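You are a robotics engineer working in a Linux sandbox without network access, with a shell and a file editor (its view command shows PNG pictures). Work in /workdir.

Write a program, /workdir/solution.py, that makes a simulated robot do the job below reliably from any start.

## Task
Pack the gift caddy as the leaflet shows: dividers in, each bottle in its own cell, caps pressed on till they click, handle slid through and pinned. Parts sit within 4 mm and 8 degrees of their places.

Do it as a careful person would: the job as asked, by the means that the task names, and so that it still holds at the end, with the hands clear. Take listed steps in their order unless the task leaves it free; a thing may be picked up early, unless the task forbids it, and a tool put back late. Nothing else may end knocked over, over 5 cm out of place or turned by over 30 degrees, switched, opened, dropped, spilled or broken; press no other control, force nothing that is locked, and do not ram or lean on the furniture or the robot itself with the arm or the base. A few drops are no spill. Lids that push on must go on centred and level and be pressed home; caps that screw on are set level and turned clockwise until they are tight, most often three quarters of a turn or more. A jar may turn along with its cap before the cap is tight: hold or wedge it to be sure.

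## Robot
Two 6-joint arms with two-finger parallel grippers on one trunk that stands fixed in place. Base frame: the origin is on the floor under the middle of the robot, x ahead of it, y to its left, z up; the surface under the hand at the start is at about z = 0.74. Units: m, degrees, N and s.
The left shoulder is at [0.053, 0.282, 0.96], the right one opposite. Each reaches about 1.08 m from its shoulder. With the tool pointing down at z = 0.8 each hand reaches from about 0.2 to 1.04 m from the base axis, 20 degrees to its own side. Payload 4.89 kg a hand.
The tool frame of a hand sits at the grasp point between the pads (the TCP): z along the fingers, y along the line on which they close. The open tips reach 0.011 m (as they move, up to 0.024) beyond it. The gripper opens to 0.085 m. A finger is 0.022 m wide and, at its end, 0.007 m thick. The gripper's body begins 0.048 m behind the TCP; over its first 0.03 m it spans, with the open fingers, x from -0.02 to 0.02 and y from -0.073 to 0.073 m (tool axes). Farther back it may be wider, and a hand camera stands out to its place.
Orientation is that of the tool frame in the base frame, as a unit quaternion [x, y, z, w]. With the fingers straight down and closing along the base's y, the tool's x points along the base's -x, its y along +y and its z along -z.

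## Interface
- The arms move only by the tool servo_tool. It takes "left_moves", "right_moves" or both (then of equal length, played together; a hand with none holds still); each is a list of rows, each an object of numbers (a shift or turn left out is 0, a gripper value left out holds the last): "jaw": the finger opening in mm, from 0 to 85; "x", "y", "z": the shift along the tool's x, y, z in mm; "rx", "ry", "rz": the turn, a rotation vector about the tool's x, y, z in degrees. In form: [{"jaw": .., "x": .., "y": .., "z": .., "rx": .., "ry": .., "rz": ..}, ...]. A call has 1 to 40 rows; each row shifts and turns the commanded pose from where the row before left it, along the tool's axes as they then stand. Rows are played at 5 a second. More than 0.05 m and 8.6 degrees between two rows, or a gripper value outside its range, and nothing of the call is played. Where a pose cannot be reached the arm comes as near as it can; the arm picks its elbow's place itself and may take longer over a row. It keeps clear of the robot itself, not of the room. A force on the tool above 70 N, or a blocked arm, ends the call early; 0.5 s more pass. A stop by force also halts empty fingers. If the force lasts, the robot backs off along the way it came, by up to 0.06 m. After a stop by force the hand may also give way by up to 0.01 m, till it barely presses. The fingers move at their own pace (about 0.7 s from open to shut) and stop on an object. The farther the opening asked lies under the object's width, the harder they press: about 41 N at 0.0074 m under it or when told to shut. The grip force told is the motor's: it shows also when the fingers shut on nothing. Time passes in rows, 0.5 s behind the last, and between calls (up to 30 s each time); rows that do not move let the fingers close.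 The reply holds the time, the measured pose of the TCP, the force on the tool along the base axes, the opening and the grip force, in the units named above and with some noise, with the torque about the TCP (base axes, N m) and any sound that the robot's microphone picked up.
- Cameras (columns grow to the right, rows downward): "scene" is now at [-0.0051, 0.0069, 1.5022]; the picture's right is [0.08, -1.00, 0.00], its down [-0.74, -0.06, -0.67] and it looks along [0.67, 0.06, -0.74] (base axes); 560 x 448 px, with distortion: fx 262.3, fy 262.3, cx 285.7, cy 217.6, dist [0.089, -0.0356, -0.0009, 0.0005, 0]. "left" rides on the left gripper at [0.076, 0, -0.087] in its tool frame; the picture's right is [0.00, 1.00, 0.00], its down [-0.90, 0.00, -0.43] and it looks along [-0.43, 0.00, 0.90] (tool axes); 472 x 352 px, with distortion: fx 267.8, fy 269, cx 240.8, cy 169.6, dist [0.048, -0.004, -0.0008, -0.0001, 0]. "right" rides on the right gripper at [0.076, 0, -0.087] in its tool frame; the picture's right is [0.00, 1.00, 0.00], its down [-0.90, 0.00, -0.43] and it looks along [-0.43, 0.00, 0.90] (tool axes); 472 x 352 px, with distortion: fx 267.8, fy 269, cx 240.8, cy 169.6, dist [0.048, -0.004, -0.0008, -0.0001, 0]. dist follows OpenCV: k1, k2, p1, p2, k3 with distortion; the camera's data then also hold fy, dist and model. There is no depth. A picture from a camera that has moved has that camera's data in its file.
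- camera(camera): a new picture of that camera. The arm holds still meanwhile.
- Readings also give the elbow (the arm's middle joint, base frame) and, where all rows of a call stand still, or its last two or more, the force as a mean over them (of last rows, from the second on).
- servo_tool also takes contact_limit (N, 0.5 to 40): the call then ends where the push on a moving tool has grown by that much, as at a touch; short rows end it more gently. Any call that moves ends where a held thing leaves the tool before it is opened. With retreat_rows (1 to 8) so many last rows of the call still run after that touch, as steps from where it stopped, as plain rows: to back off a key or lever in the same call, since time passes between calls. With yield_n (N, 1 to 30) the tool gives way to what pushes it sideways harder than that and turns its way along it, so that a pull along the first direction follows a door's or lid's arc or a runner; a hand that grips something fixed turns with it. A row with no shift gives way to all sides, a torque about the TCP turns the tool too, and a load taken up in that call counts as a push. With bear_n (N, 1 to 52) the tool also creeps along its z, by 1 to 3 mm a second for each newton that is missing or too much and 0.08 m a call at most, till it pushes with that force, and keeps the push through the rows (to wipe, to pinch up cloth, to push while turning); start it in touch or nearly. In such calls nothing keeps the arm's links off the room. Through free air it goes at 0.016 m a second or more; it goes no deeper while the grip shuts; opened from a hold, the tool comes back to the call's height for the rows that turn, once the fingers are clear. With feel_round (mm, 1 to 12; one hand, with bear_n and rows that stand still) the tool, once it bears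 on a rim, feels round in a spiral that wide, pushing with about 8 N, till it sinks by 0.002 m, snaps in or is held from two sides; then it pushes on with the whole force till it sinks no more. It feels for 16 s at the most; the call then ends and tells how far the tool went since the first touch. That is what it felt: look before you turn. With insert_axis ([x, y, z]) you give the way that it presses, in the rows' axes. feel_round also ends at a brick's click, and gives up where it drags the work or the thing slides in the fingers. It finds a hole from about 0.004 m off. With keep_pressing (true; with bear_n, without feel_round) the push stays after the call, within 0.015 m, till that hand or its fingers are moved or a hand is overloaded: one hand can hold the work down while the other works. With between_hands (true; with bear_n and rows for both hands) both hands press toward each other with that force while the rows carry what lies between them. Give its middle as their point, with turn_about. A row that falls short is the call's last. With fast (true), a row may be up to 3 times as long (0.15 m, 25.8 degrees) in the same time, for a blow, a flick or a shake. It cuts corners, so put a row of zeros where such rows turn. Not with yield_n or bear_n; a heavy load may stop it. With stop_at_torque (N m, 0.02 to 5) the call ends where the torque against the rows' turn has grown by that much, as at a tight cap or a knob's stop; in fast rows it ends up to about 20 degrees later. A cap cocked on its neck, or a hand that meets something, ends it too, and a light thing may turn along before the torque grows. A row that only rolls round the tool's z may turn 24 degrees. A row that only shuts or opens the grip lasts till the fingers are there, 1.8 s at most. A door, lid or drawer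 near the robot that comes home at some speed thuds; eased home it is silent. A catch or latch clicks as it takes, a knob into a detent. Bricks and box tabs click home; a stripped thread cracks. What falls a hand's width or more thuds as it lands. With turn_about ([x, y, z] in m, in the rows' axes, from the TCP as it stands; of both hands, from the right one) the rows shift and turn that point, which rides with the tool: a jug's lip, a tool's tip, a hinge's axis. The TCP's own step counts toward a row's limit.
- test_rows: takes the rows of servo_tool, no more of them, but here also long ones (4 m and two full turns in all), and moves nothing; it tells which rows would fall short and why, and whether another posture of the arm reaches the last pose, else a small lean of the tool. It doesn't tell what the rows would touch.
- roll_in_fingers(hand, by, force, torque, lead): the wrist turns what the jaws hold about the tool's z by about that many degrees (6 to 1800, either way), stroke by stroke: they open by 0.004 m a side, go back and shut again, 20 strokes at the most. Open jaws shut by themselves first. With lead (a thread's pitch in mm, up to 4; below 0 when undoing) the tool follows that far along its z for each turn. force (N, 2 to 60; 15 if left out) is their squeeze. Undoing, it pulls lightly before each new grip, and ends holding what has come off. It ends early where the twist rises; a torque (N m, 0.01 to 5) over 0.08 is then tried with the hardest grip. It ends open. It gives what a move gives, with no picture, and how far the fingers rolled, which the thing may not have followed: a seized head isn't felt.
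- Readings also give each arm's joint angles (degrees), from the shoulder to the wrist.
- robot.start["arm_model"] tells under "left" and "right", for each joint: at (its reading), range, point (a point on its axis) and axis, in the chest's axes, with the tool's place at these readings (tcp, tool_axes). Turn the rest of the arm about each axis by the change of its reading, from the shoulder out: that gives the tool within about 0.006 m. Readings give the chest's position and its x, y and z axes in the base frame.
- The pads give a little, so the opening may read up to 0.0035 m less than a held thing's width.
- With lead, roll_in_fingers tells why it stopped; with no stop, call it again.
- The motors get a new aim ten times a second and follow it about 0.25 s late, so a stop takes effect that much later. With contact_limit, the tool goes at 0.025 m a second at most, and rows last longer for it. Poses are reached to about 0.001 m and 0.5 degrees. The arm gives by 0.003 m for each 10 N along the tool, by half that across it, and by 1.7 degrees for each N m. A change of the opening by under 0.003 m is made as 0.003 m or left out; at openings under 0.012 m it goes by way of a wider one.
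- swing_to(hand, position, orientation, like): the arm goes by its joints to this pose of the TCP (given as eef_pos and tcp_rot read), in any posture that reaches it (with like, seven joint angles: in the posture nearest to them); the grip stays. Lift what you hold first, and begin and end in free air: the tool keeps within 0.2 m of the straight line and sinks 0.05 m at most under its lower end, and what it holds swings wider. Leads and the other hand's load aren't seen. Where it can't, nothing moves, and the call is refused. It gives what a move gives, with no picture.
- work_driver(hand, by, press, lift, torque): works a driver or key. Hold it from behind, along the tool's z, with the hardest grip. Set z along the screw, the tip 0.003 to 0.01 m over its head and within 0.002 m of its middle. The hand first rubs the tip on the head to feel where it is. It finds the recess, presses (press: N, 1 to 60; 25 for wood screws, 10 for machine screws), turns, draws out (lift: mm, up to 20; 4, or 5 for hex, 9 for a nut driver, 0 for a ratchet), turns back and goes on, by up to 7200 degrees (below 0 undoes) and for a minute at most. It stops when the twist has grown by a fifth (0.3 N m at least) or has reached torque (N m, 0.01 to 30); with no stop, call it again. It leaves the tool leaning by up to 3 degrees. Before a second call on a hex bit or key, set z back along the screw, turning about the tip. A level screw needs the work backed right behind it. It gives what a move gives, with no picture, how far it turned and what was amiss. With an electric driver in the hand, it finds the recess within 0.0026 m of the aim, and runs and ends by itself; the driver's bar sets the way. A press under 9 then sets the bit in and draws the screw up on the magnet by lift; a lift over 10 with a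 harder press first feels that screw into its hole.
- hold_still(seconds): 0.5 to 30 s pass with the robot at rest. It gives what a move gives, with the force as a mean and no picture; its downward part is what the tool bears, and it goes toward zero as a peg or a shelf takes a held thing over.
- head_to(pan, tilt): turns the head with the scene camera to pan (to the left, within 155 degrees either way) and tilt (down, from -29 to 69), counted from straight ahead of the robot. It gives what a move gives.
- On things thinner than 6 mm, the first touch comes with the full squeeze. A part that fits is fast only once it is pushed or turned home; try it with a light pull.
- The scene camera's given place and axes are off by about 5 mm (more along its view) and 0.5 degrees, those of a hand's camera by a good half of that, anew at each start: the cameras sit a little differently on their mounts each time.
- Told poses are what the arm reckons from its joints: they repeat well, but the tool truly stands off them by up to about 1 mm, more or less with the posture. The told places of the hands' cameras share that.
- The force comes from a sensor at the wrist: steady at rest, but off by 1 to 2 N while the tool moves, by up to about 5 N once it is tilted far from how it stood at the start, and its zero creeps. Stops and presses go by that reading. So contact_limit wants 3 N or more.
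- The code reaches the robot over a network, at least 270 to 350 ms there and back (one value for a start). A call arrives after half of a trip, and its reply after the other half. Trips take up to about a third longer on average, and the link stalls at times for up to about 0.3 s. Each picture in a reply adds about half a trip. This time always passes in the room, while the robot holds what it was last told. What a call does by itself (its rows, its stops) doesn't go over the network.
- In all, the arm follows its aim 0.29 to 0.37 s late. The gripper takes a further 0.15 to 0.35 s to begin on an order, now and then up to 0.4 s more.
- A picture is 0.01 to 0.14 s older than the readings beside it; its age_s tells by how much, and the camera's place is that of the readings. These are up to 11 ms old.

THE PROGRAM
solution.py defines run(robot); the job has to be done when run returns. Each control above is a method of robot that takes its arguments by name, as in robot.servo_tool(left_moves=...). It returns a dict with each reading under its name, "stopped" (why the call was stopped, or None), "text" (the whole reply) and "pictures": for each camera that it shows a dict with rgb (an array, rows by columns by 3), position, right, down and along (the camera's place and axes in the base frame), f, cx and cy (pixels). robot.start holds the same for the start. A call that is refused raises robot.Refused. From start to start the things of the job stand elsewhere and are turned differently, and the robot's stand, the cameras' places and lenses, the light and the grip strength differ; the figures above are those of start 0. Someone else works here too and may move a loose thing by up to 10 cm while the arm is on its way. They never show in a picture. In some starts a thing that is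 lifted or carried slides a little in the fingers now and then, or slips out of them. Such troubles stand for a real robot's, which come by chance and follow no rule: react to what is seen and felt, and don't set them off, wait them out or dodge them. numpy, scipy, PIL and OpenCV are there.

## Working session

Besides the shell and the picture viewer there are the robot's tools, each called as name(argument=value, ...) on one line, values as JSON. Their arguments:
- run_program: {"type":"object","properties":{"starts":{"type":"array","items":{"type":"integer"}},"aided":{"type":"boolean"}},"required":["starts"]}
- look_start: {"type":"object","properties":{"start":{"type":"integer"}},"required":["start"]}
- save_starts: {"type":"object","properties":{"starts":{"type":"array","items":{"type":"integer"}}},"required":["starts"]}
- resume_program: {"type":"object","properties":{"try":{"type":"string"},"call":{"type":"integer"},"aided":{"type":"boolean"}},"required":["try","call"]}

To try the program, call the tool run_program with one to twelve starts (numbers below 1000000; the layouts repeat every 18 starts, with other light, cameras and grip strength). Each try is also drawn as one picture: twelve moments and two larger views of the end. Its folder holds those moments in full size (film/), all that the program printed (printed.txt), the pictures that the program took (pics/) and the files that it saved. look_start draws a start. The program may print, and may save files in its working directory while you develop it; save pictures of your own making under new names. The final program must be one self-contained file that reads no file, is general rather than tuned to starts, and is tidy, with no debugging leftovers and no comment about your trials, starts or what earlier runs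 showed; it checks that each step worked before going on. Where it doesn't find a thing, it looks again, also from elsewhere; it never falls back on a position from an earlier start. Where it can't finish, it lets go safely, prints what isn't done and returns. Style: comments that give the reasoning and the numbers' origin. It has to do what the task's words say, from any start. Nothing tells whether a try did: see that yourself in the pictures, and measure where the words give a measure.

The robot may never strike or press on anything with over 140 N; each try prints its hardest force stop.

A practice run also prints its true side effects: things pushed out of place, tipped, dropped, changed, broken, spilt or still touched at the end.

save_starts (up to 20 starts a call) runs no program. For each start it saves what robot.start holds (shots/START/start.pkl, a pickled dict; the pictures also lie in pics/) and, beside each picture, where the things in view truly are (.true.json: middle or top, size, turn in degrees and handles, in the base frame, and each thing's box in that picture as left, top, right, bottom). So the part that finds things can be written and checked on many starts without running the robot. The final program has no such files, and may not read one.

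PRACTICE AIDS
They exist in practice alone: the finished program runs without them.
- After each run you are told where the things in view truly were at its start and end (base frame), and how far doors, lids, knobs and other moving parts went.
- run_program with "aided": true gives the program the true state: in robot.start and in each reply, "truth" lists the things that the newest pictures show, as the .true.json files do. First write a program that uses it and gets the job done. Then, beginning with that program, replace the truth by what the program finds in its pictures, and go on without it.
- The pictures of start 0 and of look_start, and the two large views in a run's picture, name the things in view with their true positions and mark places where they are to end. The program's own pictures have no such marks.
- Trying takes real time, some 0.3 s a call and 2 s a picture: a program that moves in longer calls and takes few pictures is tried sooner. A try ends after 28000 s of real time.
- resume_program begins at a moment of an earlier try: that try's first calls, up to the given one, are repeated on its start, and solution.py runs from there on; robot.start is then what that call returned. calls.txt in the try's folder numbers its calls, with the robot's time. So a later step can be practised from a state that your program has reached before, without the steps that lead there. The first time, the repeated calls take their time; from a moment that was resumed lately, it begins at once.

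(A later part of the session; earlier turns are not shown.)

```bash
cd /workdir && cat src/80_job.py
```

```text
# ---------------------------------------------------------------------------
# Handling the parts
# ---------------------------------------------------------------------------

class Handler(Planner):

    # Slacks for fitting the caddy: for the arms' own errors alone, and for a push as well.
    UNMOVED = (1.5, 1.5, 1.5, 0.3, 0.3, 0.3)
    PUSHED = (6.0, 6.0, 2.0, 0.4, 0.4, 4.0)

    # -- seeing

    def see_where_it_lies(self, part, view):
        """Correct a part's place from close by; tells by how much."""
        before = part.pose
        # A divider in the rack is seen edge-on, the rack itself plainly.
        anchor = part.holder or part
        fit = self.scene.fit_on_table(anchor, [view], 8.0)
        if fit.share < anchor.kind.shows:
            anchor.pose = None
            raise Failed(f"the {anchor.name} is not where it was")
        anchor.pose = fit.pose
        if anchor is not part:
            part.pose = self.scene.fit(part, [view], (0.5, 1.5, 0, 0, 0, 1)).pose
        if part.kind is CAP_KIND and wrong_way_round(part.pose, view):
            part.pose = part.pose @ shift(z=CAP_HEIGHT) @ turn(y=180.0)
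            raise Failed("a cap lies the other way round")
        return max(gap(before, part.pose))

    def see_askew(self, arm, part):
        """Measure a divider that may be tilted in any way, from close by and from three sides."""
        other, middle, views = self.other(arm), part.pose @ shift(z=DIVIDER_HEIGHT / 2), []
        obstacles = self.scene.obstacles().add_arm(other, other.pose, other.joints)
        for dip, yaw in itertools.product((60, 35), (0, 45, -45, 90, -90, 135, -135)):
            pose = arm.aimed(middle[:3, 3], yaw, dip, 240.0)
            new = len(views) < 3 and all((pose @ arm.mount)[:3, 2] @ view.pose[:3, 2] < 0.85 for view in views)
            if new and self.comfort(arm, [pose], 85, obstacles) > 20.0 and self.route(arm, pose, 85.0):
                self.travel(arm, pose, 85.0)
                views.append(arm.look())
                views[-1].hands.append((hand_shape(other.jaw), other.pose))
        for slack in ((4, 4, 4, 7, 5, 4), (2, 2, 2, 3, 2, 2)):
            fit = self.scene.fit(part, views, slack, middle)
            if fit.share < 0.5:
                if part.holder is None:
                    part.pose = None
                raise Failed(f"the {part.name} is not where it was")
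            part.pose = fit.pose

    def caddy_in(self, view, slack):
        fit = self.scene.fit(self.scene.caddy, [view], slack)
        return fit if fit.share > 0.55 else None

    def views_of_caddy(self, arm, watcher, slack):
        """A picture from each hand; the caddy in both ties the second to the first.

        The working hand may see just a few edges, along which a fit can slide.  So it is
        the watcher that tells whether the caddy has moved.
        """
        caddy, own, whole = self.scene.caddy, arm.look(), None
        if watcher:
            side = watcher.look()
            side.hands.append((hand_shape(arm.jaw), arm.pose))
            whole = self.caddy_in(side, self.PUSHED)
        # Shifted along itself, it still meets up to 0.7 of its edges; a fresh survey settles that doubt.
        sure = whole and whole.share > 0.72
        # The two arms differ by less than 3 mm and 0.8 degrees.
        if sure and np.greater(gap(whole.pose, caddy.pose), (3.0, 0.8)).any():
            caddy.pose = whole.pose
        fit = self.caddy_in(own, self.UNMOVED if whole else slack)
        if not sure and (fit is None or watcher and not self.setbacks):
            raise Failed("the caddy is not where it was")
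        # A mere glimpse shows that it is still there, but gets its heading wrong by half a degree.
        if fit and fit.count > 70:
            caddy.pose = fit.pose
        if not whole:
            return [own]
        side.pose = caddy.pose @ inverse(whole.pose) @ side.pose
        return [own, side]

    def see_load(self, arm, views):
        """Measure how the part sits in the fingers: it can shift and swing only between the pads."""
        part, pads = arm.load, arm.pose @ shift(z=reach_of_tips(arm.jaw) - 8.0)
        give, slide = 1.0 if len(views) > 1 else 0.3, 6.0 + 3.0 * self.setbacks
        near = self.scene.fit(part, views, (give, 0.3, give, 0.15, 0.15, 0.15), pads)
        # A slide in the fingers is believed only if it fits plainly better.
        far = self.scene.fit(part, views, (slide / 2, 0.3, slide, 0.3, slide, 0.3), pads, raised(part.pose, -3.0))
        fit = far if far.share > near.share + 0.2 / len(views) else near
        if fit.share < min(part.kind.shows, 0.5):
            raise Failed(f"the {part.name} has shifted in the fingers")
        part.pose = fit.pose
        note("    hold vs grip", six(arm.hold @ arm.grip.pose))  #dev

    # -- taking and leaving

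    def close_on(self, arm, part, grip):
        tool = part.pose @ grip.pose
        arm.move(drawn_back(tool, 32.0))
        if arm.feel([tool], 10.0):
            raise Failed(f"the fingers met something beside the {part.name}")
        arm.set_jaw(0.0)
        note("  grasp", six(inverse(tool) @ arm.pose), "w", round(arm.width, 1), arm.force)  #dev
        # The pads give, so the opening may read up to 3.5 mm less than the width.
        if not max(grip.width - 4.0, 0.5 * grip.width) < arm.width < grip.width + 2.0:
            arm.set_jaw(grip.width + self.OPENING)
            raise Failed(f"the fingers missed the {part.name}")
        # The pads centre the part between them; along them it stays as it stood.
        miss = (inverse(tool) @ arm.pose)[:3, 3]
        arm.load, arm.grip = part, grip
        part.holder, part.local = arm, shift(-miss[0], 0.0, -miss[2]) @ inverse(grip.pose)

    def grasp(self, arm, part, grip):
        """Look at a part from close by, then take it and lift it clear."""
        self.make_room(arm)
        for _ in range(3):
            self.travel(arm, drawn_back(part.pose @ grip.pose, self.HOVER), grip.width + self.OPENING)
            if self.scene.askew(part) or self.see_where_it_lies(part, arm.look()) < 4.0:
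                break
        self.close_on(arm, part, grip)
        # Even the full caddy weighs less than this limit.
        if arm.feel([raised(arm.pose, 25.0)], 18.0):
            self.release(arm, None, None)
            raise Failed(f"the {part.name} is caught on something")

    def release(self, arm, holder, pose):
        part, arm.load = arm.load, None
        part.put(holder, pose)
        arm.set_jaw(arm.grip.width + part.kind.play)

    def put_down(self, arm, pose):
        self.travel(arm, raised(pose, 20.0) @ inverse(arm.hold))
        # If the picture is of no help, the touch will do.
        with contextlib.suppress(Failed):
            self.see_load(arm, [arm.look()])
        arm.feel([raised(pose, height) @ inverse(arm.hold) for height in (10.0, -3.0)], 4.0, 2.0)
        note("  down", six(inverse(pose) @ arm.load.pose), arm.force)  #dev
        self.release(arm, None, pose)
        arm.move(raised(arm.pose, self.HOVER))

    def places_near(self, part, rest, trouble=lambda x, y: 0.0):
        x0, y0 = part.pose[:2, 3]
        return itertools.islice(self.scene.free_places(
            part, rest, lambda x, y, yaw: math.hypot(x - x0, y - y0) + trouble(x, y)), 1500)

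    def relocate(self, part, good, places=None):
        """Carry a part to the nearest place that is `good` and that a hand can manage."""
        carrier = self.carriers(part)
        for goal in places or self.places_near(part, part.kind.rest):
            way = good(goal) and carrier(goal)
            if way:
                arm, grip, part.pose, goal = way
                note("relocate", part.name, goal[:2, 3], round(heading(goal)), arm.name)  #dev
                self.grasp(arm, part, grip)
                self.put_down(arm, goal)
                self.see_where_it_lies(part, arm.look())
                return
        raise Failed(f"the {part.name} cannot be brought to a better place")

    def clear_round(self, part):
        """If one loose neighbour keeps the fingers from a part, carry that away."""
        for other in self.scene.bottles + self.scene.caps + [self.scene.handle, self.scene.pin]:
            loose = other is not part and other.holder is None and other.pose is not None
            # The open fingers reach 73 mm to each side.
            if loose and apart(part.body, other.body) < 80.0:
                with self.scene.supposing({other: None}):
                    freed = self.picks(part)
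                if freed and self.picks(other):
                    self.relocate(other, lambda pose: apart(part.body, (other.kind.shape, pose)) > 80.0)
                    return

    def lay_ready(self, part):
        """Unless a fallen part lies so that a hand can stand it up, lay it so."""
        obstacles = self.scene.obstacles(part)

        def room(pose):
            return max(self.best_pick(arm, part, pose, grip, obstacles)[0]
                       for arm in self.arms for grip in part.kind.raising)

        if room(part.pose) < 5.0:
            self.relocate(part, lambda pose: room(pose) > 10.0, self.places_near(part, part.kind.lying))

    def drag(self, part):
        """Draw a fallen divider 35 mm toward open table, with the shut fingertips bearing lightly on it."""
        obstacles, middle = self.scene.obstacles(part), place(part.pose, (0, 0, DIVIDER_HEIGHT / 2))
        way = max((shift(*place(twin, (17.5, 0, 0))) for twin in ALL_ROUND), key=lambda half: sum(
            obstacles.gap(part.kind.shape, moved @ part.pose) for moved in (half, half @ half)))
        for arm, twin in itertools.product(self.nearest_arms(part.pose), ALL_ROUND):
            tool = shift(*middle) @ twin @ pointing_down() @ shift(z=-reach_of_tips(0.0))
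            if self.comfort(arm, [tool, way @ way @ tool], 0, obstacles) > 3.0:
                note("drag", arm.name, 2 * way[:2, 3])  #dev
                self.make_room(arm)
                self.travel(arm, raised(tool, 40.0), 0.0)
                arm.feel([tool], 4.0, 2.0)
                arm.play(line(arm.pose, way @ way @ arm.pose, 3.0), bear_n=4.0)
                arm.move(raised(arm.pose, self.HOVER))
                return

    def pick_up_fallen(self, part):
        """Take a divider in any way that it can be taken."""
        picks = self.picks(part)
        if not picks:
            self.drag(part)
            part.put(None, None)
            raise Failed(f"the {part.name} lay where no hand can take it")
        arm, grip, part.pose = picks[0]
        note("pick up", arm.name, part.kind.spare.index(grip))  #dev
        self.grasp(arm, part, grip)

    def hand_over(self, giver):
        part, taker = giver.load, self.other(giver)
        tool, pose, grip = self.meeting(giver)
        note("hand over", giver.name, grip in part.kind.grips)  #dev
        part.local = inverse(tool) @ pose
        self.make_room(giver)
        self.travel(giver, tool)
        self.see_askew(taker, part)
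        # The room between the hands was planned with 18 mm to spare: 4 degrees at the wrist.
        if max(gap(pose, part.pose)) > 4.0:
            return
        self.travel(taker, drawn_back(part.pose @ grip.pose, self.HOVER), grip.width + self.OPENING)
        self.close_on(taker, part, grip)
        giver.load = None
        giver.set_jaw(giver.grip.width + self.OPENING)
        giver.move(giver.pose @ shift(z=-self.HOVER))

    def set_aside(self, arm):
        """Put the load on the table, away from the caddy: someone may have moved that by 100 mm."""
        part, caddy = arm.load, self.scene.caddy
        obstacles = self.scene.obstacles(part)

        def nearness(x, y):
            if part is caddy or caddy.pose is None:
                return 0.0
            return 4.0 * max(300.0 - math.dist((x, y), caddy.pose[:2, 3]), 0.0)

        # A fallen part that is held from the side cannot be stood up in that grip.
        rest = part.kind.lying if part.kind.raising and arm.grip.pose[2, 2] > -0.5 else part.kind.rest
        for goal in self.places_near(part, rest, nearness):
            room, goal = self.best_pick(arm, part, goal, arm.grip, obstacles)
            if room > 8.0 and self.route(arm, raised(goal, 20.0) @ inverse(arm.hold)):
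                note("set aside", part.name, goal[:2, 3], round(heading(goal)), arm.name)  #dev
                self.put_down(arm, goal)
                return
        raise Failed(f"there is no place for the {part.name}")

    def settle_caddy(self):
        """Unless the hands have room round the caddy as it stands, bring it to where they have."""
        scene = self.scene
        if scene.caddy.pose is None:
            raise Failed("the caddy is not to be seen")
        if self.serves(scene.caddy.pose, {}, 6.0):
            return
        station, in_the_way = self.choose_station()
        for part in list(in_the_way):
            self.relocate(part, lambda pose: apart((CADDY, station), (part.kind.shape, pose)) > 40.0
                          and self.serves(station, {**in_the_way, part: pose}))
            del in_the_way[part]
        self.relocate(scene.caddy, lambda pose: True, [station])

    # -- packing

    def post_watcher(self, arm, part, grip):
        """Bring the other hand's camera round to the side, if it is needed and has room."""
        watcher = self.other(arm)
        if part.kind.watched:
            for pose in itertools.islice(self.lookouts(arm, part, grip), 6):
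                with contextlib.suppress(Failed):
                    self.travel(watcher, pose, 85.0)
                    return watcher
            self.park(watcher)
        return None

    def align(self, arm, watcher, slack):
        """Look at the load and at what takes it; gives the tool's poses on the way in."""
        part, scene = arm.load, self.scene
        views = self.views_of_caddy(arm, watcher, slack)
        if part.base is not scene.caddy:
            fit = scene.fit(part.base, views, (2, 2, 0.5, 0, 0, 0))
            # If hardly any of it is in sight, it is where it was measured when it went in.
            if fit.expected > 25:
                if fit.share < 0.5:
                    raise Failed(f"the {part.base.name} is not in its place")
                part.base.pose = fit.pose
        self.see_load(arm, views)
        note("  off", six(inverse(part.base.pose @ part.seat) @ part.pose))  #dev
        tools = [pose @ inverse(arm.hold) for pose in part.way_in(part.seat)]
        obstacles = scene.obstacles(part)
        if min(obstacles.gap(hand_shape(arm.jaw), tool) for tool in tools) < 0.0:
            raise Failed(f"the hand has no room to put the {part.name} in")
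        return tools

    def push_home(self, arm, tools, search):
        """Slide the load from the gate through its entry; tells whether it got in."""
        part = arm.load
        inward = unit((tools[-1] - tools[-2])[:3, 3])
        tools = tools[:-1] + [shift(*(part.kind.beyond * inward)) @ tools[-1]]
        # Slowly where it enters and where it ends, so that a stop comes in time.
        steps = [3.0] + [2.0] * (len(tools) - 3) + [5.0, 2.0]
        poses = [pose for a, b, step in zip([arm.pose] + tools, tools, steps) for pose in line(a, b, step)]
        for _ in range(5):
            before = part.short_by
            stopped = arm.play(poses, contact_limit=part.kind.push)
            note("  end", six(inverse(part.base.pose @ part.seat) @ part.pose), arm.force)  #dev
            if not stopped or part.short_by < 3.0:
                break
            poses = poses[min(range(len(poses)), key=lambda k: sum(gap(poses[k], arm.pose))):]
            # A mere graze lets it go on at the next push.
            if part.short_by > before - 1.5:
                if not search:
                    break
                search, start = False, arm.pose
                arm.play([arm.pose] * 2, bear_n=10.0, feel_round=4.0,
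                         insert_axis=(inward @ arm.pose[:3, :3]).tolist())
                moved = (arm.pose - start)[:3, 3]
                poses = [shift(*(moved - inward * (moved @ inward))) @ pose for pose in poses
                         if (pose - arm.pose)[:3, 3] @ inward > 0.0] or [arm.pose]
                note("  felt", moved)  #dev
        # Far beyond its seat, it has gone past the hole.
        return -8.0 < part.short_by < part.kind.enough

    def slide(self, arm, swing, short_by, step):
        """Slide the handle, swung by so much about the near gable's hole, till it is `short_by` from home."""
        part, middle = arm.load, (GABLE_IN + GABLE_OUT) / 2.0
        seat = part.base.pose @ part.seat
        attitude = shift(*-seat[:3, 3]) @ seat @ turn(0.0, *swing)
        for _ in range(8):
            # At a stop the hand gives way to the hole, and so shows where that really is.
            before = part.short_by
            hole = place(part.pose, (before - middle, 0.0, 0.0))
            goal = shift(*hole) @ attitude @ shift(x=middle - short_by) @ inverse(arm.hold)
            stopped = arm.feel([goal], part.kind.push, step)
            note("  end", six(inverse(seat) @ part.pose), arm.force)  #dev
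            if not stopped or abs(part.short_by - before) < 1.5 or part.short_by < 3.0:
                return

    def thread(self, arm, tools):
        """Put the handle from the gate through both gables; tells whether its tip got into the far one."""
        part = arm.load
        if arm.feel(tools[:2], part.kind.push, 2.0):
            return False
        # The tip meets the far gable 32 mm from home.  Its taper finds the hole from 3 mm off,
        # and a swing of 1.3 degrees moves it as far.
        for swing in ((0, 0), (1.3, 0), (-1.3, 0), (0, 1.3), (0, -1.3), (1, 1), (-1, -1), (1, -1), (-1, 1)):
            self.slide(arm, swing, 38.0, 5.0)
            self.slide(arm, swing, -part.kind.beyond, 2.0)
            if part.short_by < part.kind.enough:
                return True
        self.slide(arm, (0, 0), 167.0, 5.0)
        return False

    def back_out(self, arm, tools):
        """Take the load out the way it came, so gently that the caddy (3.5 N) stays down."""
        for _ in range(3):
            nearest = min(range(len(tools)), key=lambda k: sum(gap(tools[k], arm.pose)))
            if not arm.feel(tools[max(nearest - 1, 1):0:-1], 4.0):
                arm.move(tools[0])
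                return
        part = arm.load
        self.release(arm, None, None)
        raise Failed(f"the {part.name} is stuck")

    def draw_out(self, arm, part):
        """Take the handle back out of the near gable."""
        arm.move(drawn_back(part.pose @ arm.grip.pose, self.HOVER), jaw=arm.grip.width + self.OPENING)
        self.close_on(arm, part, arm.grip)
        self.slide(arm, (0, 0), 167.0, 5.0)
        self.back_out(arm, [pose @ inverse(arm.hold) for pose in part.way_in(part.seat)])

    def insert(self, arm, watcher):
        part, kind = arm.load, arm.load.kind
        gate = len(kind.way) - 1
        for attempt in range(4):
            tools = self.align(arm, watcher, self.PUSHED)
            arm.move(*tools[:2])
            try:
                if not arm.feel(tools[2:gate + 1], 8.0):
                    # At the gate a cap hides the bottle's mouth, and a second look adds nothing.
                    # For the others it shows little of the caddy, which is given little slack.
                    if kind is not CAP_KIND:
                        tools = self.align(arm, watcher, self.UNMOVED)
                    # What has to find a round hole may feel for it, once looking alone has failed.
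                    search = attempt > 0 and kind in (CAP_KIND, PIN_KIND)
                    if (self.thread(arm, tools[gate:]) if kind is HANDLE_KIND
                            else self.push_home(arm, tools[gate:], search)):
                        self.release(arm, part.base, part.base.pose @ part.seat)
                        arm.move(shift(*(-4.0 * part.pose[:3, :3] @ kind.inward)) @ raised(arm.pose, self.HOVER))
                        return
            finally:
                if arm.load:
                    self.back_out(arm, tools)
        raise Failed(f"the {part.name} does not go in")

    def see_seated(self, arm, part, watcher):
        """Measure a part that has been let go in its place; tells how far it stands proud."""
        views = self.views_of_caddy(arm, watcher, self.PUSHED)
        fit = self.scene.fit_in_seat(part, views)
        if fit.share < part.kind.shows:
            part.put(None, None)
            raise Failed(f"the {part.name} is not in its place")
        part.pose = fit.pose
        note("  seated", part.name, six(inverse(part.base.pose @ part.seat) @ part.pose))  #dev
        return part.short_by

    def press(self, arm, part, force):
        """Press a part home with the shut fingertips: in the grip the pads slide from 25 N on."""
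        inward, crown = part.pose[:3, :3] @ part.kind.inward, place(part.pose, part.kind.crown)
        # The hand keeps the attitude in which it brought the part, as that has room.
        above, tips = arm.pose, place(arm.pose, np.r_[pad(0.0, -1), pad(0.0, 1)])
        tips = tips[tips[:, 2] < tips[:, 2].min() + 8.0]
        foremost = tips[tips @ inward > (tips @ inward).max() - 1.0].mean(0)

        def at(depth):
            return shift(*(crown - foremost + depth * inward)) @ above

        arm.move(at(-40.0), jaw=0.0)
        arm.move(at(-8.0))
        rest = arm.force
        arm.feel([at(max(part.short_by, 0.0) + 4.0)], min(force, 8.0), 2.0)
        # The arm gives, so that each of these steps adds only some 4 to 8 N.
        for _ in range(14):
            pushed = (rest - arm.force) @ inward
            note("  press", round((arm.pose - at(0))[:3, 3] @ inward, 1), arm.force, arm.clicked)  #dev
            if arm.clicked or force <= 8.0 or pushed > force:
                break
            arm.feel([shift(*(2.5 * inward)) @ arm.pose], 20.0, 1.5)
        arm.move(at(-20.0), above)


# ---------------------------------------------------------------------------
# The job
# ---------------------------------------------------------------------------

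class Packer(Handler):

    ATTEMPTS = 6

    def fetch(self, part):
        """Take a part so that it can be packed, moving it or the caddy first if need be."""
        if self.scene.askew(part):
            arm = self.nearest_arms(part.pose)[0]
            self.make_room(arm)
            self.see_askew(arm, part)
        plan = self.plan(part, part.pose)
        if plan is None:
            # The full caddy weighs 13 N and is hard to hold, so it is moved only at need.
            if self.roomiest_seat(part)[0] <= 2.0:
                self.settle_caddy()
            if not self.picks(part):
                self.clear_round(part)
            if part in self.scene.dividers and self.plan(part, part.pose) is None:
                self.pick_up_fallen(part)
                self.reconsider(part)
                return
            if part.kind.raising and part.pose[2, 2] < 0.9:
                self.lay_ready(part)
            if self.plan(part, part.pose) is None:
                self.relocate(part, lambda pose: self.plan(part, pose, 6.0))
            plan = self.plan(part, part.pose)
        if plan is None:
            raise Failed(f"no hand can pack the {part.name}")
        arm, grip, part.pose, part.seat = plan
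        self.grasp(arm, part, grip)

    def reconsider(self, part):
        """Find the way in for a divider that was picked up anyhow, or kept in the hand through a setback."""
        for _ in range(5):
            arm = part.holder
            if arm.grip in part.kind.grips:
                break
            self.hand_over(arm)
        else:
            raise Failed(f"the {part.name} cannot be passed to the other hand")
        if self.best_seat(arm, part, arm.grip, self.scene.obstacles(part))[0] <= 2.0:
            self.settle_caddy()
        room, seat = self.best_seat(arm, part, arm.grip, self.scene.obstacles(part))
        if room <= 2.0:
            raise Failed(f"the hand has no room to put the {part.name} in")
        part.seat = seat
        self.make_room(arm)

    def bring(self, part):
        """Put a part in; gives the hand that did it and the one that watches."""
        if part.holder in self.arms:
            self.reconsider(part)
        else:
            self.fetch(part)
        arm, part.tried = part.holder, True
        self.travel(arm, part.way_in(part.seat)[0] @ inverse(arm.hold))
        watcher = self.post_watcher(arm, part, arm.grip)
        self.insert(arm, watcher)
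        return arm, watcher

    def revisit(self, part):
        """Go back over a part that is in its place already, but has not been checked or pressed."""
        _, seat, arm, grip = self.roomiest_seat(part)
        if seat is None:
            raise Failed(f"no hand can reach the {part.name}")
        part.seat, arm.grip = seat, grip
        self.make_room(arm)
        self.travel(arm, raised(part.way_in(seat)[-1] @ grip.pose, self.HOVER), grip.width + part.kind.play)
        return arm, self.post_watcher(arm, part, grip)

    def choose_cap(self, part):
        """Caps are all alike, so one that has fallen or is hemmed in is left till the others are gone."""
        for other in [part] + self.scene.caps:
            if other.holder is None and other.pose is not None:
                part.pose, other.pose = other.pose, part.pose
                if self.plan(part, part.pose):
                    return
                part.pose, other.pose = other.pose, part.pose

    def pack(self, part):
        if part.kind is CAP_KIND and part.holder is None:
            self.choose_cap(part)
        for thing in (part.base, part):
            if thing.pose is None:
                raise Failed(f"the {thing.name} is not to be seen")
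        arm, watcher = self.revisit(part) if part.holder is part.base else self.bring(part)
        proud = self.see_seated(arm, part, watcher)
        if part.kind is HANDLE_KIND and proud > part.kind.enough + 3.0:
            # It hangs in one gable only, and a push would not find the other's hole.
            self.draw_out(arm, part)
            self.insert(arm, watcher)
            proud = self.see_seated(arm, part, watcher)
        if part.kind is CAP_KIND:
            # Push fits take up to 45 N.
            self.press(arm, part, 52.0)
            if not any(arm.clicked for arm in self.arms):
                raise Failed("a cap does not click")
        else:
            if proud > 1.5 and part.kind.crown:
                self.press(arm, part, part.kind.push)
                proud = self.see_seated(arm, part, watcher)
            # The job allows 4 mm; a little is kept back for the measurement.
            if proud > 3.5:
                raise Failed(f"the {part.name} is not right home")
        part.done = True

    def clear_hands(self, keep=()):
        """Put down what is held, but for the parts to `keep`, and take both hands out of the way."""
        for arm in self.arms:
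            if not self.route(arm, self.parking(arm)):
                arm.feel([raised(arm.pose, self.HOVER)], 8.0)
        for arm in self.arms:
            if arm.load and arm.load not in keep:
                self.make_room(arm)
                self.set_aside(arm)
        self.make_room(self.arms[0])
        self.park(self.arms[0])

    def persist(self, step):
        """Do a step; after each setback, look at everything anew and try again."""
        for arm in self.arms:
            arm.clicked = False
        for self.setbacks in range(self.ATTEMPTS):
            try:
                if self.setbacks:
                    # A divider would not stand on the table.
                    self.clear_hands(keep=self.scene.dividers)
                    self.survey()
                return step()
            except (Failed, self.robot.Refused) as trouble:
                print(f"Setback: {trouble}.")
                note("TROUBLE", trouble)  #dev
                dev_look(self)  #dev
        raise Failed(f"a step failed {self.ATTEMPTS} times")

    def steps(self):
        packing = [functools.partial(self.pack, part) for part in self.scene.parts if part.base]
        # If the caddy has been moved meanwhile, it is best carried back before the bottles are in.
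        return [self.survey, self.settle_caddy, *packing[:3], self.settle_caddy, *packing[3:], self.clear_hands]


def run(robot):
    packer = Packer(robot)
    try:
        for step in packer.steps():
            checkpoint(packer)  #dev
            packer.persist(step)
    except Failed as trouble:
        print(f"Giving up, as {trouble}.")
        with contextlib.suppress(Failed, robot.Refused):
            packer.clear_hands()
    undone = [part.name for part in packer.scene.parts if part.base and not part.done]
    print("Not packed: " + ", ".join(undone) + "." if undone else "The caddy is packed.")
```

```bash
cd /workdir; ls runs | tail -20; ls runs/040_start133 runs/040_start137; cat runs/040_start133/printed.txt; cat runs/040_start137/printed.txt; cat dev/rf.py
```

```text
034_start124
034_start125
034_start126
034_start127
035_start124
037_start124
038_start121
039_start121
040_start128
040_start129
040_start130
040_start131
040_start132
040_start133
040_start134
040_start135
040_start136
040_start137
040_start138
040_start139
runs/040_start133:
calls.txt
film
film.png
pics
printed.txt
solution.py

runs/040_start137:
calls.txt
film
film.png
pics
printed.txt
solution.py
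Setback: the short divider slipped out of the fingers.
Setback: the hand has no room to put the short divider in.
Setback: the hand has no room to put the short divider in.
Setback: the hand has no room to put the short divider in.
Setback: the hand has no room to put the short divider in.
Setback: the hand has no room to put the short divider in.
Giving up, as a step failed 6 times.
Not packed: short divider, blue bottle, green bottle, white bottle, purple bottle, red bottle, yellow bottle, cap, cap, cap, cap, cap, cap, handle, pin.
Setback: the caddy is not where it was.
Setback: the caddy is not where it was.
Setback: the caddy is not where it was.
Setback: the caddy is not where it was.
Setback: the long divider has shifted in the fingers.
Setback: the long divider has shifted in the fingers.
Giving up, as a step failed 6 times.
Not packed: long divider, short divider, short divider, blue bottle, green bottle, white bottle, purple bottle, red bottle, yellow bottle, cap, cap, cap, cap, cap, cap, handle, pin.
"""load a run of the final build (no log.pkl) from its pics + shots/START/start.pkl"""
import sys,json,os,re
sys.path.insert(0,'/workdir/dev')
from rl import *
def picture(run,name):
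    p=json.load(open(f'/workdir/runs/{run}/pics/{name}.json')); p['rgb']=np.array(Image.open(f'/workdir/runs/{run}/pics/{name}.png').convert('RGB')); return p
class Fake: pass
def load_final(run):
    r=Fake(); r.start=pickle.load(open(f"/workdir/shots/{run.split('start')[1]}/start.pkl",'rb')); P=Packer(r)
    names=[os.path.basename(f)[:-5] for f in sorted(glob.glob(f'/workdir/runs/{run}/pics/*t.json'))][:16]
    views=[]
    for a in P.arms:
        pics=[picture(run,n) for n in names if n.endswith(a.name)]
        told=inverse(a.pose)@told_pose(pics[0])
        a.calibrate([(told_pose(p)@inverse(told),p) for p in pics]); views+=[a.view(p)[1] for p in pics[1:]]
    S=P.scene; s=Survey(views); S.identify(s); S.backdrop=s.backdrop(S.bodies()); S.top=s.top(S.bodies())
    return P
def dump(packer):
    S = packer.scene
    return dict(arms=[{k: v for k, v in vars(a).items() if k in ('told_mount', 'mount', 'gains')} for a in packer.arms],
                parts=[dict(local=p.local, seat=p.seat, done=p.done, tried=p.tried, holder=p.holder and S.parts.index(p.holder)) for p in S.parts], backdrop=S.backdrop, top=S.top)
def restore(packer, d):
    S = packer.scene
    for a, v in zip(packer.arms, d['arms']): vars(a).update(v)
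    for p, v in zip(S.parts, d['parts']): vars(p).update(v); p.holder = None if v['holder'] is None else S.parts[v['holder']]
    S.backdrop, S.top = d['backdrop'], d['top']
def packer_at(run,step):
    r=Fake(); r.start=pickle.load(open(f'/workdir/runs/{run}/readings.pkl','rb'))[0][2]; P=Packer(r)
    restore(P,pickle.load(open(glob.glob(f'/workdir/runs/{run}/state{step:02d}*')[0],'rb'))); return P
def view_of(P,run,name,jaw=85):
    a=P.arms[name.endswith('right')]; a.width=jaw; a.pose,v=a.view(picture(run,name)); return v
if __name__=='__main__':
    # rf.py RUN STEP CALL x,y,yaw pic.. : write a checkpoint with everything before STEP packed
    run,step,call=sys.argv[1],int(sys.argv[2]),int(sys.argv[3]); P=load_final(run); S=P.scene
    print('missing',[p.name for p in S.missing()],[ (a.gains,six(inverse(a.told_mount)@a.mount)) for a in P.arms])
    S.caddy.pose=on_table(*map(float,sys.argv[4].split(',')))
    for p in [p for p in S.parts if p.base][:step-3]: p.put(p.base,p.base.pose@p.seat); p.done=p.tried=True
    f=S.fit_on_table(S.caddy,[view_of(P,run,n) for n in sys.argv[5:]],4.0); S.caddy.pose=f.pose; print(six(f.pose),f.share)
    pickle.dump(dump(P),open(f'/workdir/runs/{run}/state{step:02d}_call{call}.pkl','wb'))
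    pickle.dump([('start',{},{k:v for k,v in P.robot.start.items() if k!='pictures'})],open(f'/workdir/runs/{run}/readings.pkl','wb'))
```

```bash
cd /workdir && cat src/70_workshop.py src/75_planner.py
```

```text
# ---------------------------------------------------------------------------
# Getting about
# ---------------------------------------------------------------------------

class Workshop:
    """Both arms over the scene: looking round, and moving without touching anything."""

    # Poses of the left hand (x, y, z, yaw, lean) from which, with their mirror images
    # for the right one, each spot of the table is seen from several sides.
    OUTLOOKS = ((600, 330, 1100, 0, 20), (600, 330, 1100, 90, 0), (740, 330, 1090, 90, 25),
                (830, 330, 1090, 130, 25), (780, 300, 1090, 0, -5), (700, 330, 1090, -90, 20),
                (620, 300, 1080, -70, -20))
    MIDDLE = 75.0   # y of the middle of the laid table
    HOVER = 60.0    # from this far above a grip the camera has the part in its middle
    OPENING = 16.0  # the jaws come down this much wider than the part

    def __init__(self, robot):
        self.robot = robot
        self.arms = [Arm(robot, "left"), Arm(robot, "right")]
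        self.scene = Scene()
        self.setbacks = 0  # in the present step

    def move_both(self, goals):
        rows = {}
        for arm, goal in zip(self.arms, goals):
            rows[arm.name + "_moves"] = rows_through(arm.pose, line(arm.pose, goal, arm.STRIDE))
            if not arm.load:
                rows[arm.name + "_moves"][0]["jaw"] = 85.0
        count = max(map(len, rows.values())) + 1
        reply = self.robot.servo_tool(fast=True, **{
            name: moves + [{}] * (count - len(moves)) for name, moves in rows.items()})
        for arm in self.arms:
            arm.read(reply)
        for arm in self.arms:
            arm.check_load()
        if reply["stopped"]:
            raise Failed(f"the hands were stopped: {reply['stopped']}")

    def take_views(self, ahead, outward, twist):
        """Pictures from both hands at the outlooks, which are shifted and turned by so much."""
        shots = [[(arm.start_pose, self.robot.start["pictures"][arm.name])] if arm.mount is None else []
                 for arm in self.arms]
        for x, y, z, yaw, lean in self.OUTLOOKS:
            self.move_both([shift(x + ahead, self.MIDDLE + arm.side * (y + outward - self.MIDDLE), z)
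                            @ pointing_down(arm.side * (yaw + twist), lean) for arm in self.arms])
            for arm, taken in zip(self.arms, shots):
                taken.append((arm.pose, arm.snap()))
        self.move_both([self.parking(arm) for arm in self.arms])
        views = []
        for arm, taken in zip(self.arms, shots):
            if arm.mount is None:
                arm.calibrate(taken)
            for tool, view in (arm.view(picture) for _, picture in taken):
                if arm.load:
                    view.hands.append((arm.load.kind.shape, tool @ arm.hold))
                views.append(view)
        return views

    def survey(self):
        """Look the table over from above everything on it, and from elsewhere while a part is missing."""
        scene, views = self.scene, []
        for offset in ((0, 0, 0), (-70, 0, -20), (-30, 70, 15)):
            views += self.take_views(*offset)
            survey = Survey(views)
            scene.identify(survey)
            scene.backdrop = survey.backdrop(scene.bodies())
            scene.top = survey.top(scene.bodies())
            note("survey: missing", [part.name for part in scene.missing()])  #dev
            if not scene.missing():
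                break

    @staticmethod
    def parking(arm):
        return shift(450, arm.side * 490, 1080) @ pointing_down()

    def other(self, arm):
        return self.arms[1 - self.arms.index(arm)]

    def park(self, arm):
        if max(gap(arm.pose, self.parking(arm))) > 20.0:
            self.travel(arm, self.parking(arm))

    def make_room(self, arm):
        """Park the other arm; if this one bars its way, this one has to go first."""
        try:
            self.park(self.other(arm))
        except Failed:
            self.park(arm)
            self.park(self.other(arm))

    def comfort(self, arm, poses, jaw, obstacles):
        """The least room, in mm, that the hand and the arm have at these poses.

        A degree of a joint's remaining range counts as one mm.
        """
        least = obstacles.FAR
        for pose in poses:
            least = min(least, obstacles.gap(hand_shape(jaw), pose))
            if least < 0.0:
                return least
            joints = arm.kinematics.posture(pose)
            least = min(least, arm.kinematics.margin(joints))
            if least < 0.0:
                return least
            least = min(least, obstacles.arm_gap(arm.kinematics, joints))
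        return least

    def reaches(self, arm, pose, grip):
        """Whether, with the other arm parked, there is a free way to a part at this pose."""
        hover = drawn_back(pose @ grip.pose, self.HOVER)
        return bool(self.route(arm, hover, grip.width + self.OPENING, self.parking(self.other(arm))))

    def route(self, arm, goal, jaw=None, other_at=None):
        """The legs of the lowest free way up, across and down to `goal`, or None."""
        other = self.other(arm)
        stance = (other.pose, other.joints) if other_at is None else (other_at, other.kinematics.posture(other_at))
        obstacles = self.scene.obstacles(arm.load).add_arm(other, *stance)
        bodies = [(hand_shape(max(arm.jaw, round(jaw or 0))), np.eye(4))]
        if arm.load:
            bodies.append((arm.load.kind.shape, arm.hold))

        def room(pose):
            return min(obstacles.gap(shape, pose @ local) for shape, local in bodies)

        def via(pose, height):
            """Above `pose`, and nearer to the shoulder if that is out of reach."""
            lowest = min(place(pose @ local, shape.corners)[:, 2].min() for shape, local in bodies)
            pose = raised(pose, max(TABLE + height - lowest, 0.0))
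            for _ in range(8):
                joints = arm.kinematics.posture(pose)
                if joints is not None and joints[2] > 15.0:
                    break
                pose = shift(*(25.0 * unit(arm.kinematics.points[0] - pose[:3, 3])[:2])) @ pose
            return pose

        def room_along(legs):
            """Least room on the way; straight up or down, that of the end will do."""
            least, joints = obstacles.FAR, arm.joints
            for leg, allowance in zip(legs, (18.0 - room(arm.pose), 0.0, 0.0, 0.0, 18.0 - room(goal))):
                for pose in leg:
                    joints = arm.kinematics.solve(pose, joints)
                    if arm.kinematics.margin(joints) < -3.0:
                        return -90.0
                    # The arm is drawn amply, so what passed in planning may pass here.
                    least = min(least, room(pose) + max(allowance, 0.0),
                                obstacles.arm_gap(arm.kinematics, joints) + 5.0)
                    if least < 0.0:
                        return least
            return least

        # Someone may have moved a thing, so long ways pass over the caddy's height anyway.
        near = np.linalg.norm((goal - arm.pose)[:2, 3]) < 40.0
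        best = (-90.0, None)
        # Detours lead round the other arm, or back from the leaflet to where a long load can turn.
        none, aside, back = shift(), shift(y=arm.side * 200.0), shift(x=-200.0)
        detours = ((none, none), (aside, none), (back, none), (back, back), (aside, aside))
        for detour, height, long_way in itertools.product(detours, (0, 185, 230, 320)[not near:], (False, True)):
            above = [via(pose, height) for pose in (arm.pose, detour[0] @ arm.pose, detour[1] @ goal, goal)]
            ways = list(zip([arm.pose] + above, above + [goal], (False, False, long_way, False, False)))
            least = room_along([line(a, b, 20.0, turned) for a, b, turned in ways])
            best = max(best, (least, ways), key=lambda option: option[0])
            if least > 15.0:
                break
        note("  travel", arm.name, goal[:3, 3], "room", round(best[0]), "h", height, long_way, detour[0][:2, 3], detour[1][:2, 3])  #dev
        if best[0] < 4.0:
            return None
        return [line(a, b, arm.STRIDE, turned) for a, b, turned in best[1]
                if turned or max(gap(a, b)) > 0.01] or [[goal]]

    def travel(self, arm, goal, jaw=None):
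        legs = self.route(arm, goal, jaw)
        if legs is None:
            raise Failed(f"the {arm.name} arm has no free way")
        arm.follow(legs, jaw)


# ---------------------------------------------------------------------------
# Choosing hands, grips and places
# ---------------------------------------------------------------------------

class Planner(Workshop):

    def nearest_arms(self, pose):
        return sorted((arm for arm in self.arms if not arm.load),
                      key=lambda arm: -arm.side * (pose[1, 3] - self.MIDDLE))

    def best_pick(self, arm, part, pose, grip, obstacles):
        """Of the sides from which a part at `pose` can be taken, the roomiest: (room, its pose)."""
        best, jaw = (-90.0, None), round(grip.width + self.OPENING)
        for twin in part.kind.twins:
            tool = pose @ twin @ grip.pose
            # The fingers lean 53 degrees at most, and close within 8 of level but on a leaning divider.
            handy = tool[2, 2] < -0.6 and (abs(tool[2, 1]) < 0.14 or part in self.scene.dividers)
            if handy and place(tool, hand_shape(jaw).corners)[:, 2].min() > TABLE:
                room = self.comfort(arm, [tool, drawn_back(tool, self.HOVER)], jaw, obstacles)
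                # Of equally roomy ones, that with the camera toward the robot turns the wrist least.
                best = max(best, (min(room, 20.0) - tool[0, 0], pose @ twin), key=lambda option: option[0])
        return best

    def best_seat(self, arm, part, grip, obstacles):
        """Of the ways round that a part may go in, the one with most room: (room, seat)."""
        best = (-90.0, None)
        for twin in part.kind.twins:
            poses = [pose @ grip.pose for pose in part.way_in(part.seat @ twin)[::-1]]
            if poses[0][2, 2] < -0.5:
                room = self.comfort(arm, poses, round(grip.width + part.kind.play), obstacles)
                best = max(best, (room, part.seat @ twin), key=lambda option: option[0])
        return best

    def roomiest_seat(self, part):
        """(room, seat, arm, grip) for the best way to put a part in, wherever it comes from."""
        obstacles = self.scene.obstacles(part)
        return max((self.best_seat(arm, part, grip, obstacles) + (arm, grip)
                    for arm in self.arms for grip in part.kind.grips), key=lambda way: way[0])

    def plan(self, part, pose, room=2.0):
        """(arm, grip, pose, seat) with which a part at `pose` can be taken, with `room`, and packed; or None."""
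        obstacles = self.scene.obstacles(part)
        most, best = 2.0, None
        for arm, grip in itertools.product(self.nearest_arms(pose), part.kind.grips):
            taking, turned = self.best_pick(arm, part, pose, grip, obstacles)
            if taking > max(most, room):
                seating, seat = self.best_seat(arm, part, grip, obstacles)
                if min(taking, seating) > most and self.reaches(arm, turned, grip):
                    most, best = min(taking, seating) + 0.5, (arm, grip, turned, seat)
                if most > 7.0:
                    break
        note("plan", part.name, round(most, 1), best and best[0].name)  #dev
        return best

    def lookouts(self, arm, part, grip):
        """Poses from which the other hand sees this one put a part in from the side, the best first."""
        watcher = self.other(arm)
        way = part.way_in(part.seat)
        gate = way[len(part.kind.way) - 1]
        tools = [pose @ grip.pose for pose in (gate, way[-1], way[0])]
        obstacles = self.scene.obstacles(part)
        for tool in tools:
            joints = arm.kinematics.posture(tool)
            obstacles.add_arm(arm, tool, arm.joints if joints is None else joints)
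        edges = place(gate, part.kind.shape.edges[:, 0])
        edges = edges[:: len(edges) // 60]
        target = (edges.mean(0) + place(self.scene.caddy.pose, (0, 0, 110))) / 2.0
        screens = self.scene.bodies(part) + [(hand_shape(arm.jaw), tools[0])]
        options = []
        for yaw, dip, distance in itertools.product(range(0, 360, 15), (25, 40), (280, 340, 400)):
            pose = watcher.aimed(target, yaw, dip, distance)
            eye = (pose @ watcher.mount)[:3, 3]
            across = abs(unit(edges.mean(0) - eye) @ tools[0][:3, 1])
            if across > 0.35:
                hidden = np.any([shape.hides(place(inverse(at), eye), place(inverse(at), edges), 1.0)
                                 for shape, at in screens], axis=0)
                options.append((across * (1.0 - hidden.mean()) * 280.0 / distance, pose))
        for worth, pose in sorted(options, key=lambda option: -option[0]):
            # The setback may have been that the arms were in each other's way.
            if worth > 0.2 and self.comfort(watcher, [pose], 85, obstacles) > (35.0 if self.setbacks else 22.0):
                note("lookout", round(worth, 2))  #dev
                yield pose

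    def serves(self, station, moved, spare=10.0):
        """Whether the rest of the job can be done with the caddy there and these parts moved."""
        scene = self.scene
        # Both arms bring bottles, so both must reach all cells with some range to spare.
        for arm, x in itertools.product(self.arms, (-GABLE_IN, GABLE_IN)):
            over = station @ shift(x, 0, 260.0) @ turn(z=-heading(station)) @ pointing_down()
            if arm.kinematics.margin(arm.kinematics.posture(over)) < spare:
                return False
        with scene.supposing({scene.caddy: station, **moved}):
            for part in [scene.pin, scene.handle] + scene.dividers[::-1]:
                # Only the dividers go in while the bottles still stand about.
                gone = scene.dividers if part in scene.dividers else scene.dividers + scene.bottles + scene.caps
                # The room between the gables is the same everywhere; all else needs some to spare.
                obstacles = scene.obstacles(part, scene.caddy, *gone)
                with scene.supposing({scene.handle: station @ scene.handle.seat}):
                    if not part.done and self.best_seat(self.arms[0], part, part.kind.grips[0], obstacles)[0] < spare:
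                        return False
        return True

    def picks(self, part):
        """(arm, grip, its pose) for each way to lift a part as it lies, the roomiest first."""
        obstacles = self.scene.obstacles(part)
        picks = [(arm, grip) + self.best_pick(arm, part, part.pose, grip, obstacles)
                 for grip in (*part.kind.raising, *part.kind.spare) for arm in self.nearest_arms(part.pose)]
        return [(arm, grip, pose) for arm, grip, room, pose in sorted(picks, key=lambda pick: -min(pick[2], 12.0))
                if room > 3.0 and self.reaches(arm, pose, grip)]

    def meeting(self, giver):
        """How a hand can pass a divider to the other: (its tool's pose, the divider's, the other's grip).

        If it is in the way of the grip for packing, the other hand takes the far end, to pass it back.
        """
        part, held, taker = giver.load, inverse(giver.hold), self.other(giver)
        for grip, yaw, twin in itertools.product(part.kind.grips + part.kind.spare[-2:],
                                                 (0, 25, -25, 50, -50), part.kind.twins):
            # Well above the caddy, both hands lean alike, each toward its own shoulder.
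            taken, pose = twin @ grip.pose, np.eye(4)
            axes = unit(np.array([taken[:3, 2] - held[:3, 2], taken[:3, 2] + held[:3, 2]]))
            pose[:3, :3] = Rotation.align_vectors([(0, giver.side, 0), (0, 0, -1)], axes)[0].as_matrix()
            pose = on_table(600.0, 0.0, yaw, 290.0) @ pose
            joints = giver.kinematics.posture(pose @ held)
            if giver.kinematics.margin(joints) > 10.0:
                obstacles = self.scene.obstacles(part).add_arm(giver, pose @ held, joints, loaded=False)
                tools = [pose @ taken, drawn_back(pose @ taken, self.HOVER)]
                if self.comfort(taker, tools, round(grip.width + self.OPENING), obstacles) > 18.0:
                    return pose @ held, pose @ twin, grip
        raise Failed(f"the hands have no room to pass the {part.name}")

    def carriers(self, part):
        """A function that tells how a part can be carried to a goal: (arm, grip, from, to) or None."""
        picks = self.picks(part)
        if not picks:
            raise Failed(f"no hand can take the {part.name} where it is")

        def carrier(goal):
            around = self.scene.obstacles(part)
            for arm, grip, pose in picks:
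                room, turned = self.best_pick(arm, part, goal, grip, around)
                if room > 6.0 and self.reaches(arm, turned, grip):
                    return arm, grip, pose, turned
            return None

        return carrier

    def choose_station(self):
        """A good place for the caddy, and the parts that stand in its way there."""
        scene = self.scene
        carrier = self.carriers(scene.caddy)
        movable = [part for part in scene.bottles + scene.caps + [scene.pin]
                   if part.pose is not None and part.holder is None]
        shoulders = np.array([arm.kinematics.points[0, :2] for arm in self.arms])

        def trouble(x, y, yaw):
            """Handiest is the middle of the table, within 800 mm of both shoulders, the label toward them."""
            stretch = max(np.hypot(*(shoulders - (x, y)).T).max() - 800.0, 0.0)
            return math.hypot(x - 660, y - self.MIDDLE) + 0.5 * abs(wrap(yaw + 90)) + 30.0 * stretch

        for station in scene.free_places(scene.caddy, np.eye(4), trouble, movable):
            in_the_way = {part: None for part in movable if apart((CADDY, station), part.body) < 18.0}
            if self.serves(station, in_the_way):
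                with scene.supposing(in_the_way):
                    if carrier(station):
                        return station, in_the_way
        raise Failed("there is no room to work round the caddy")
```

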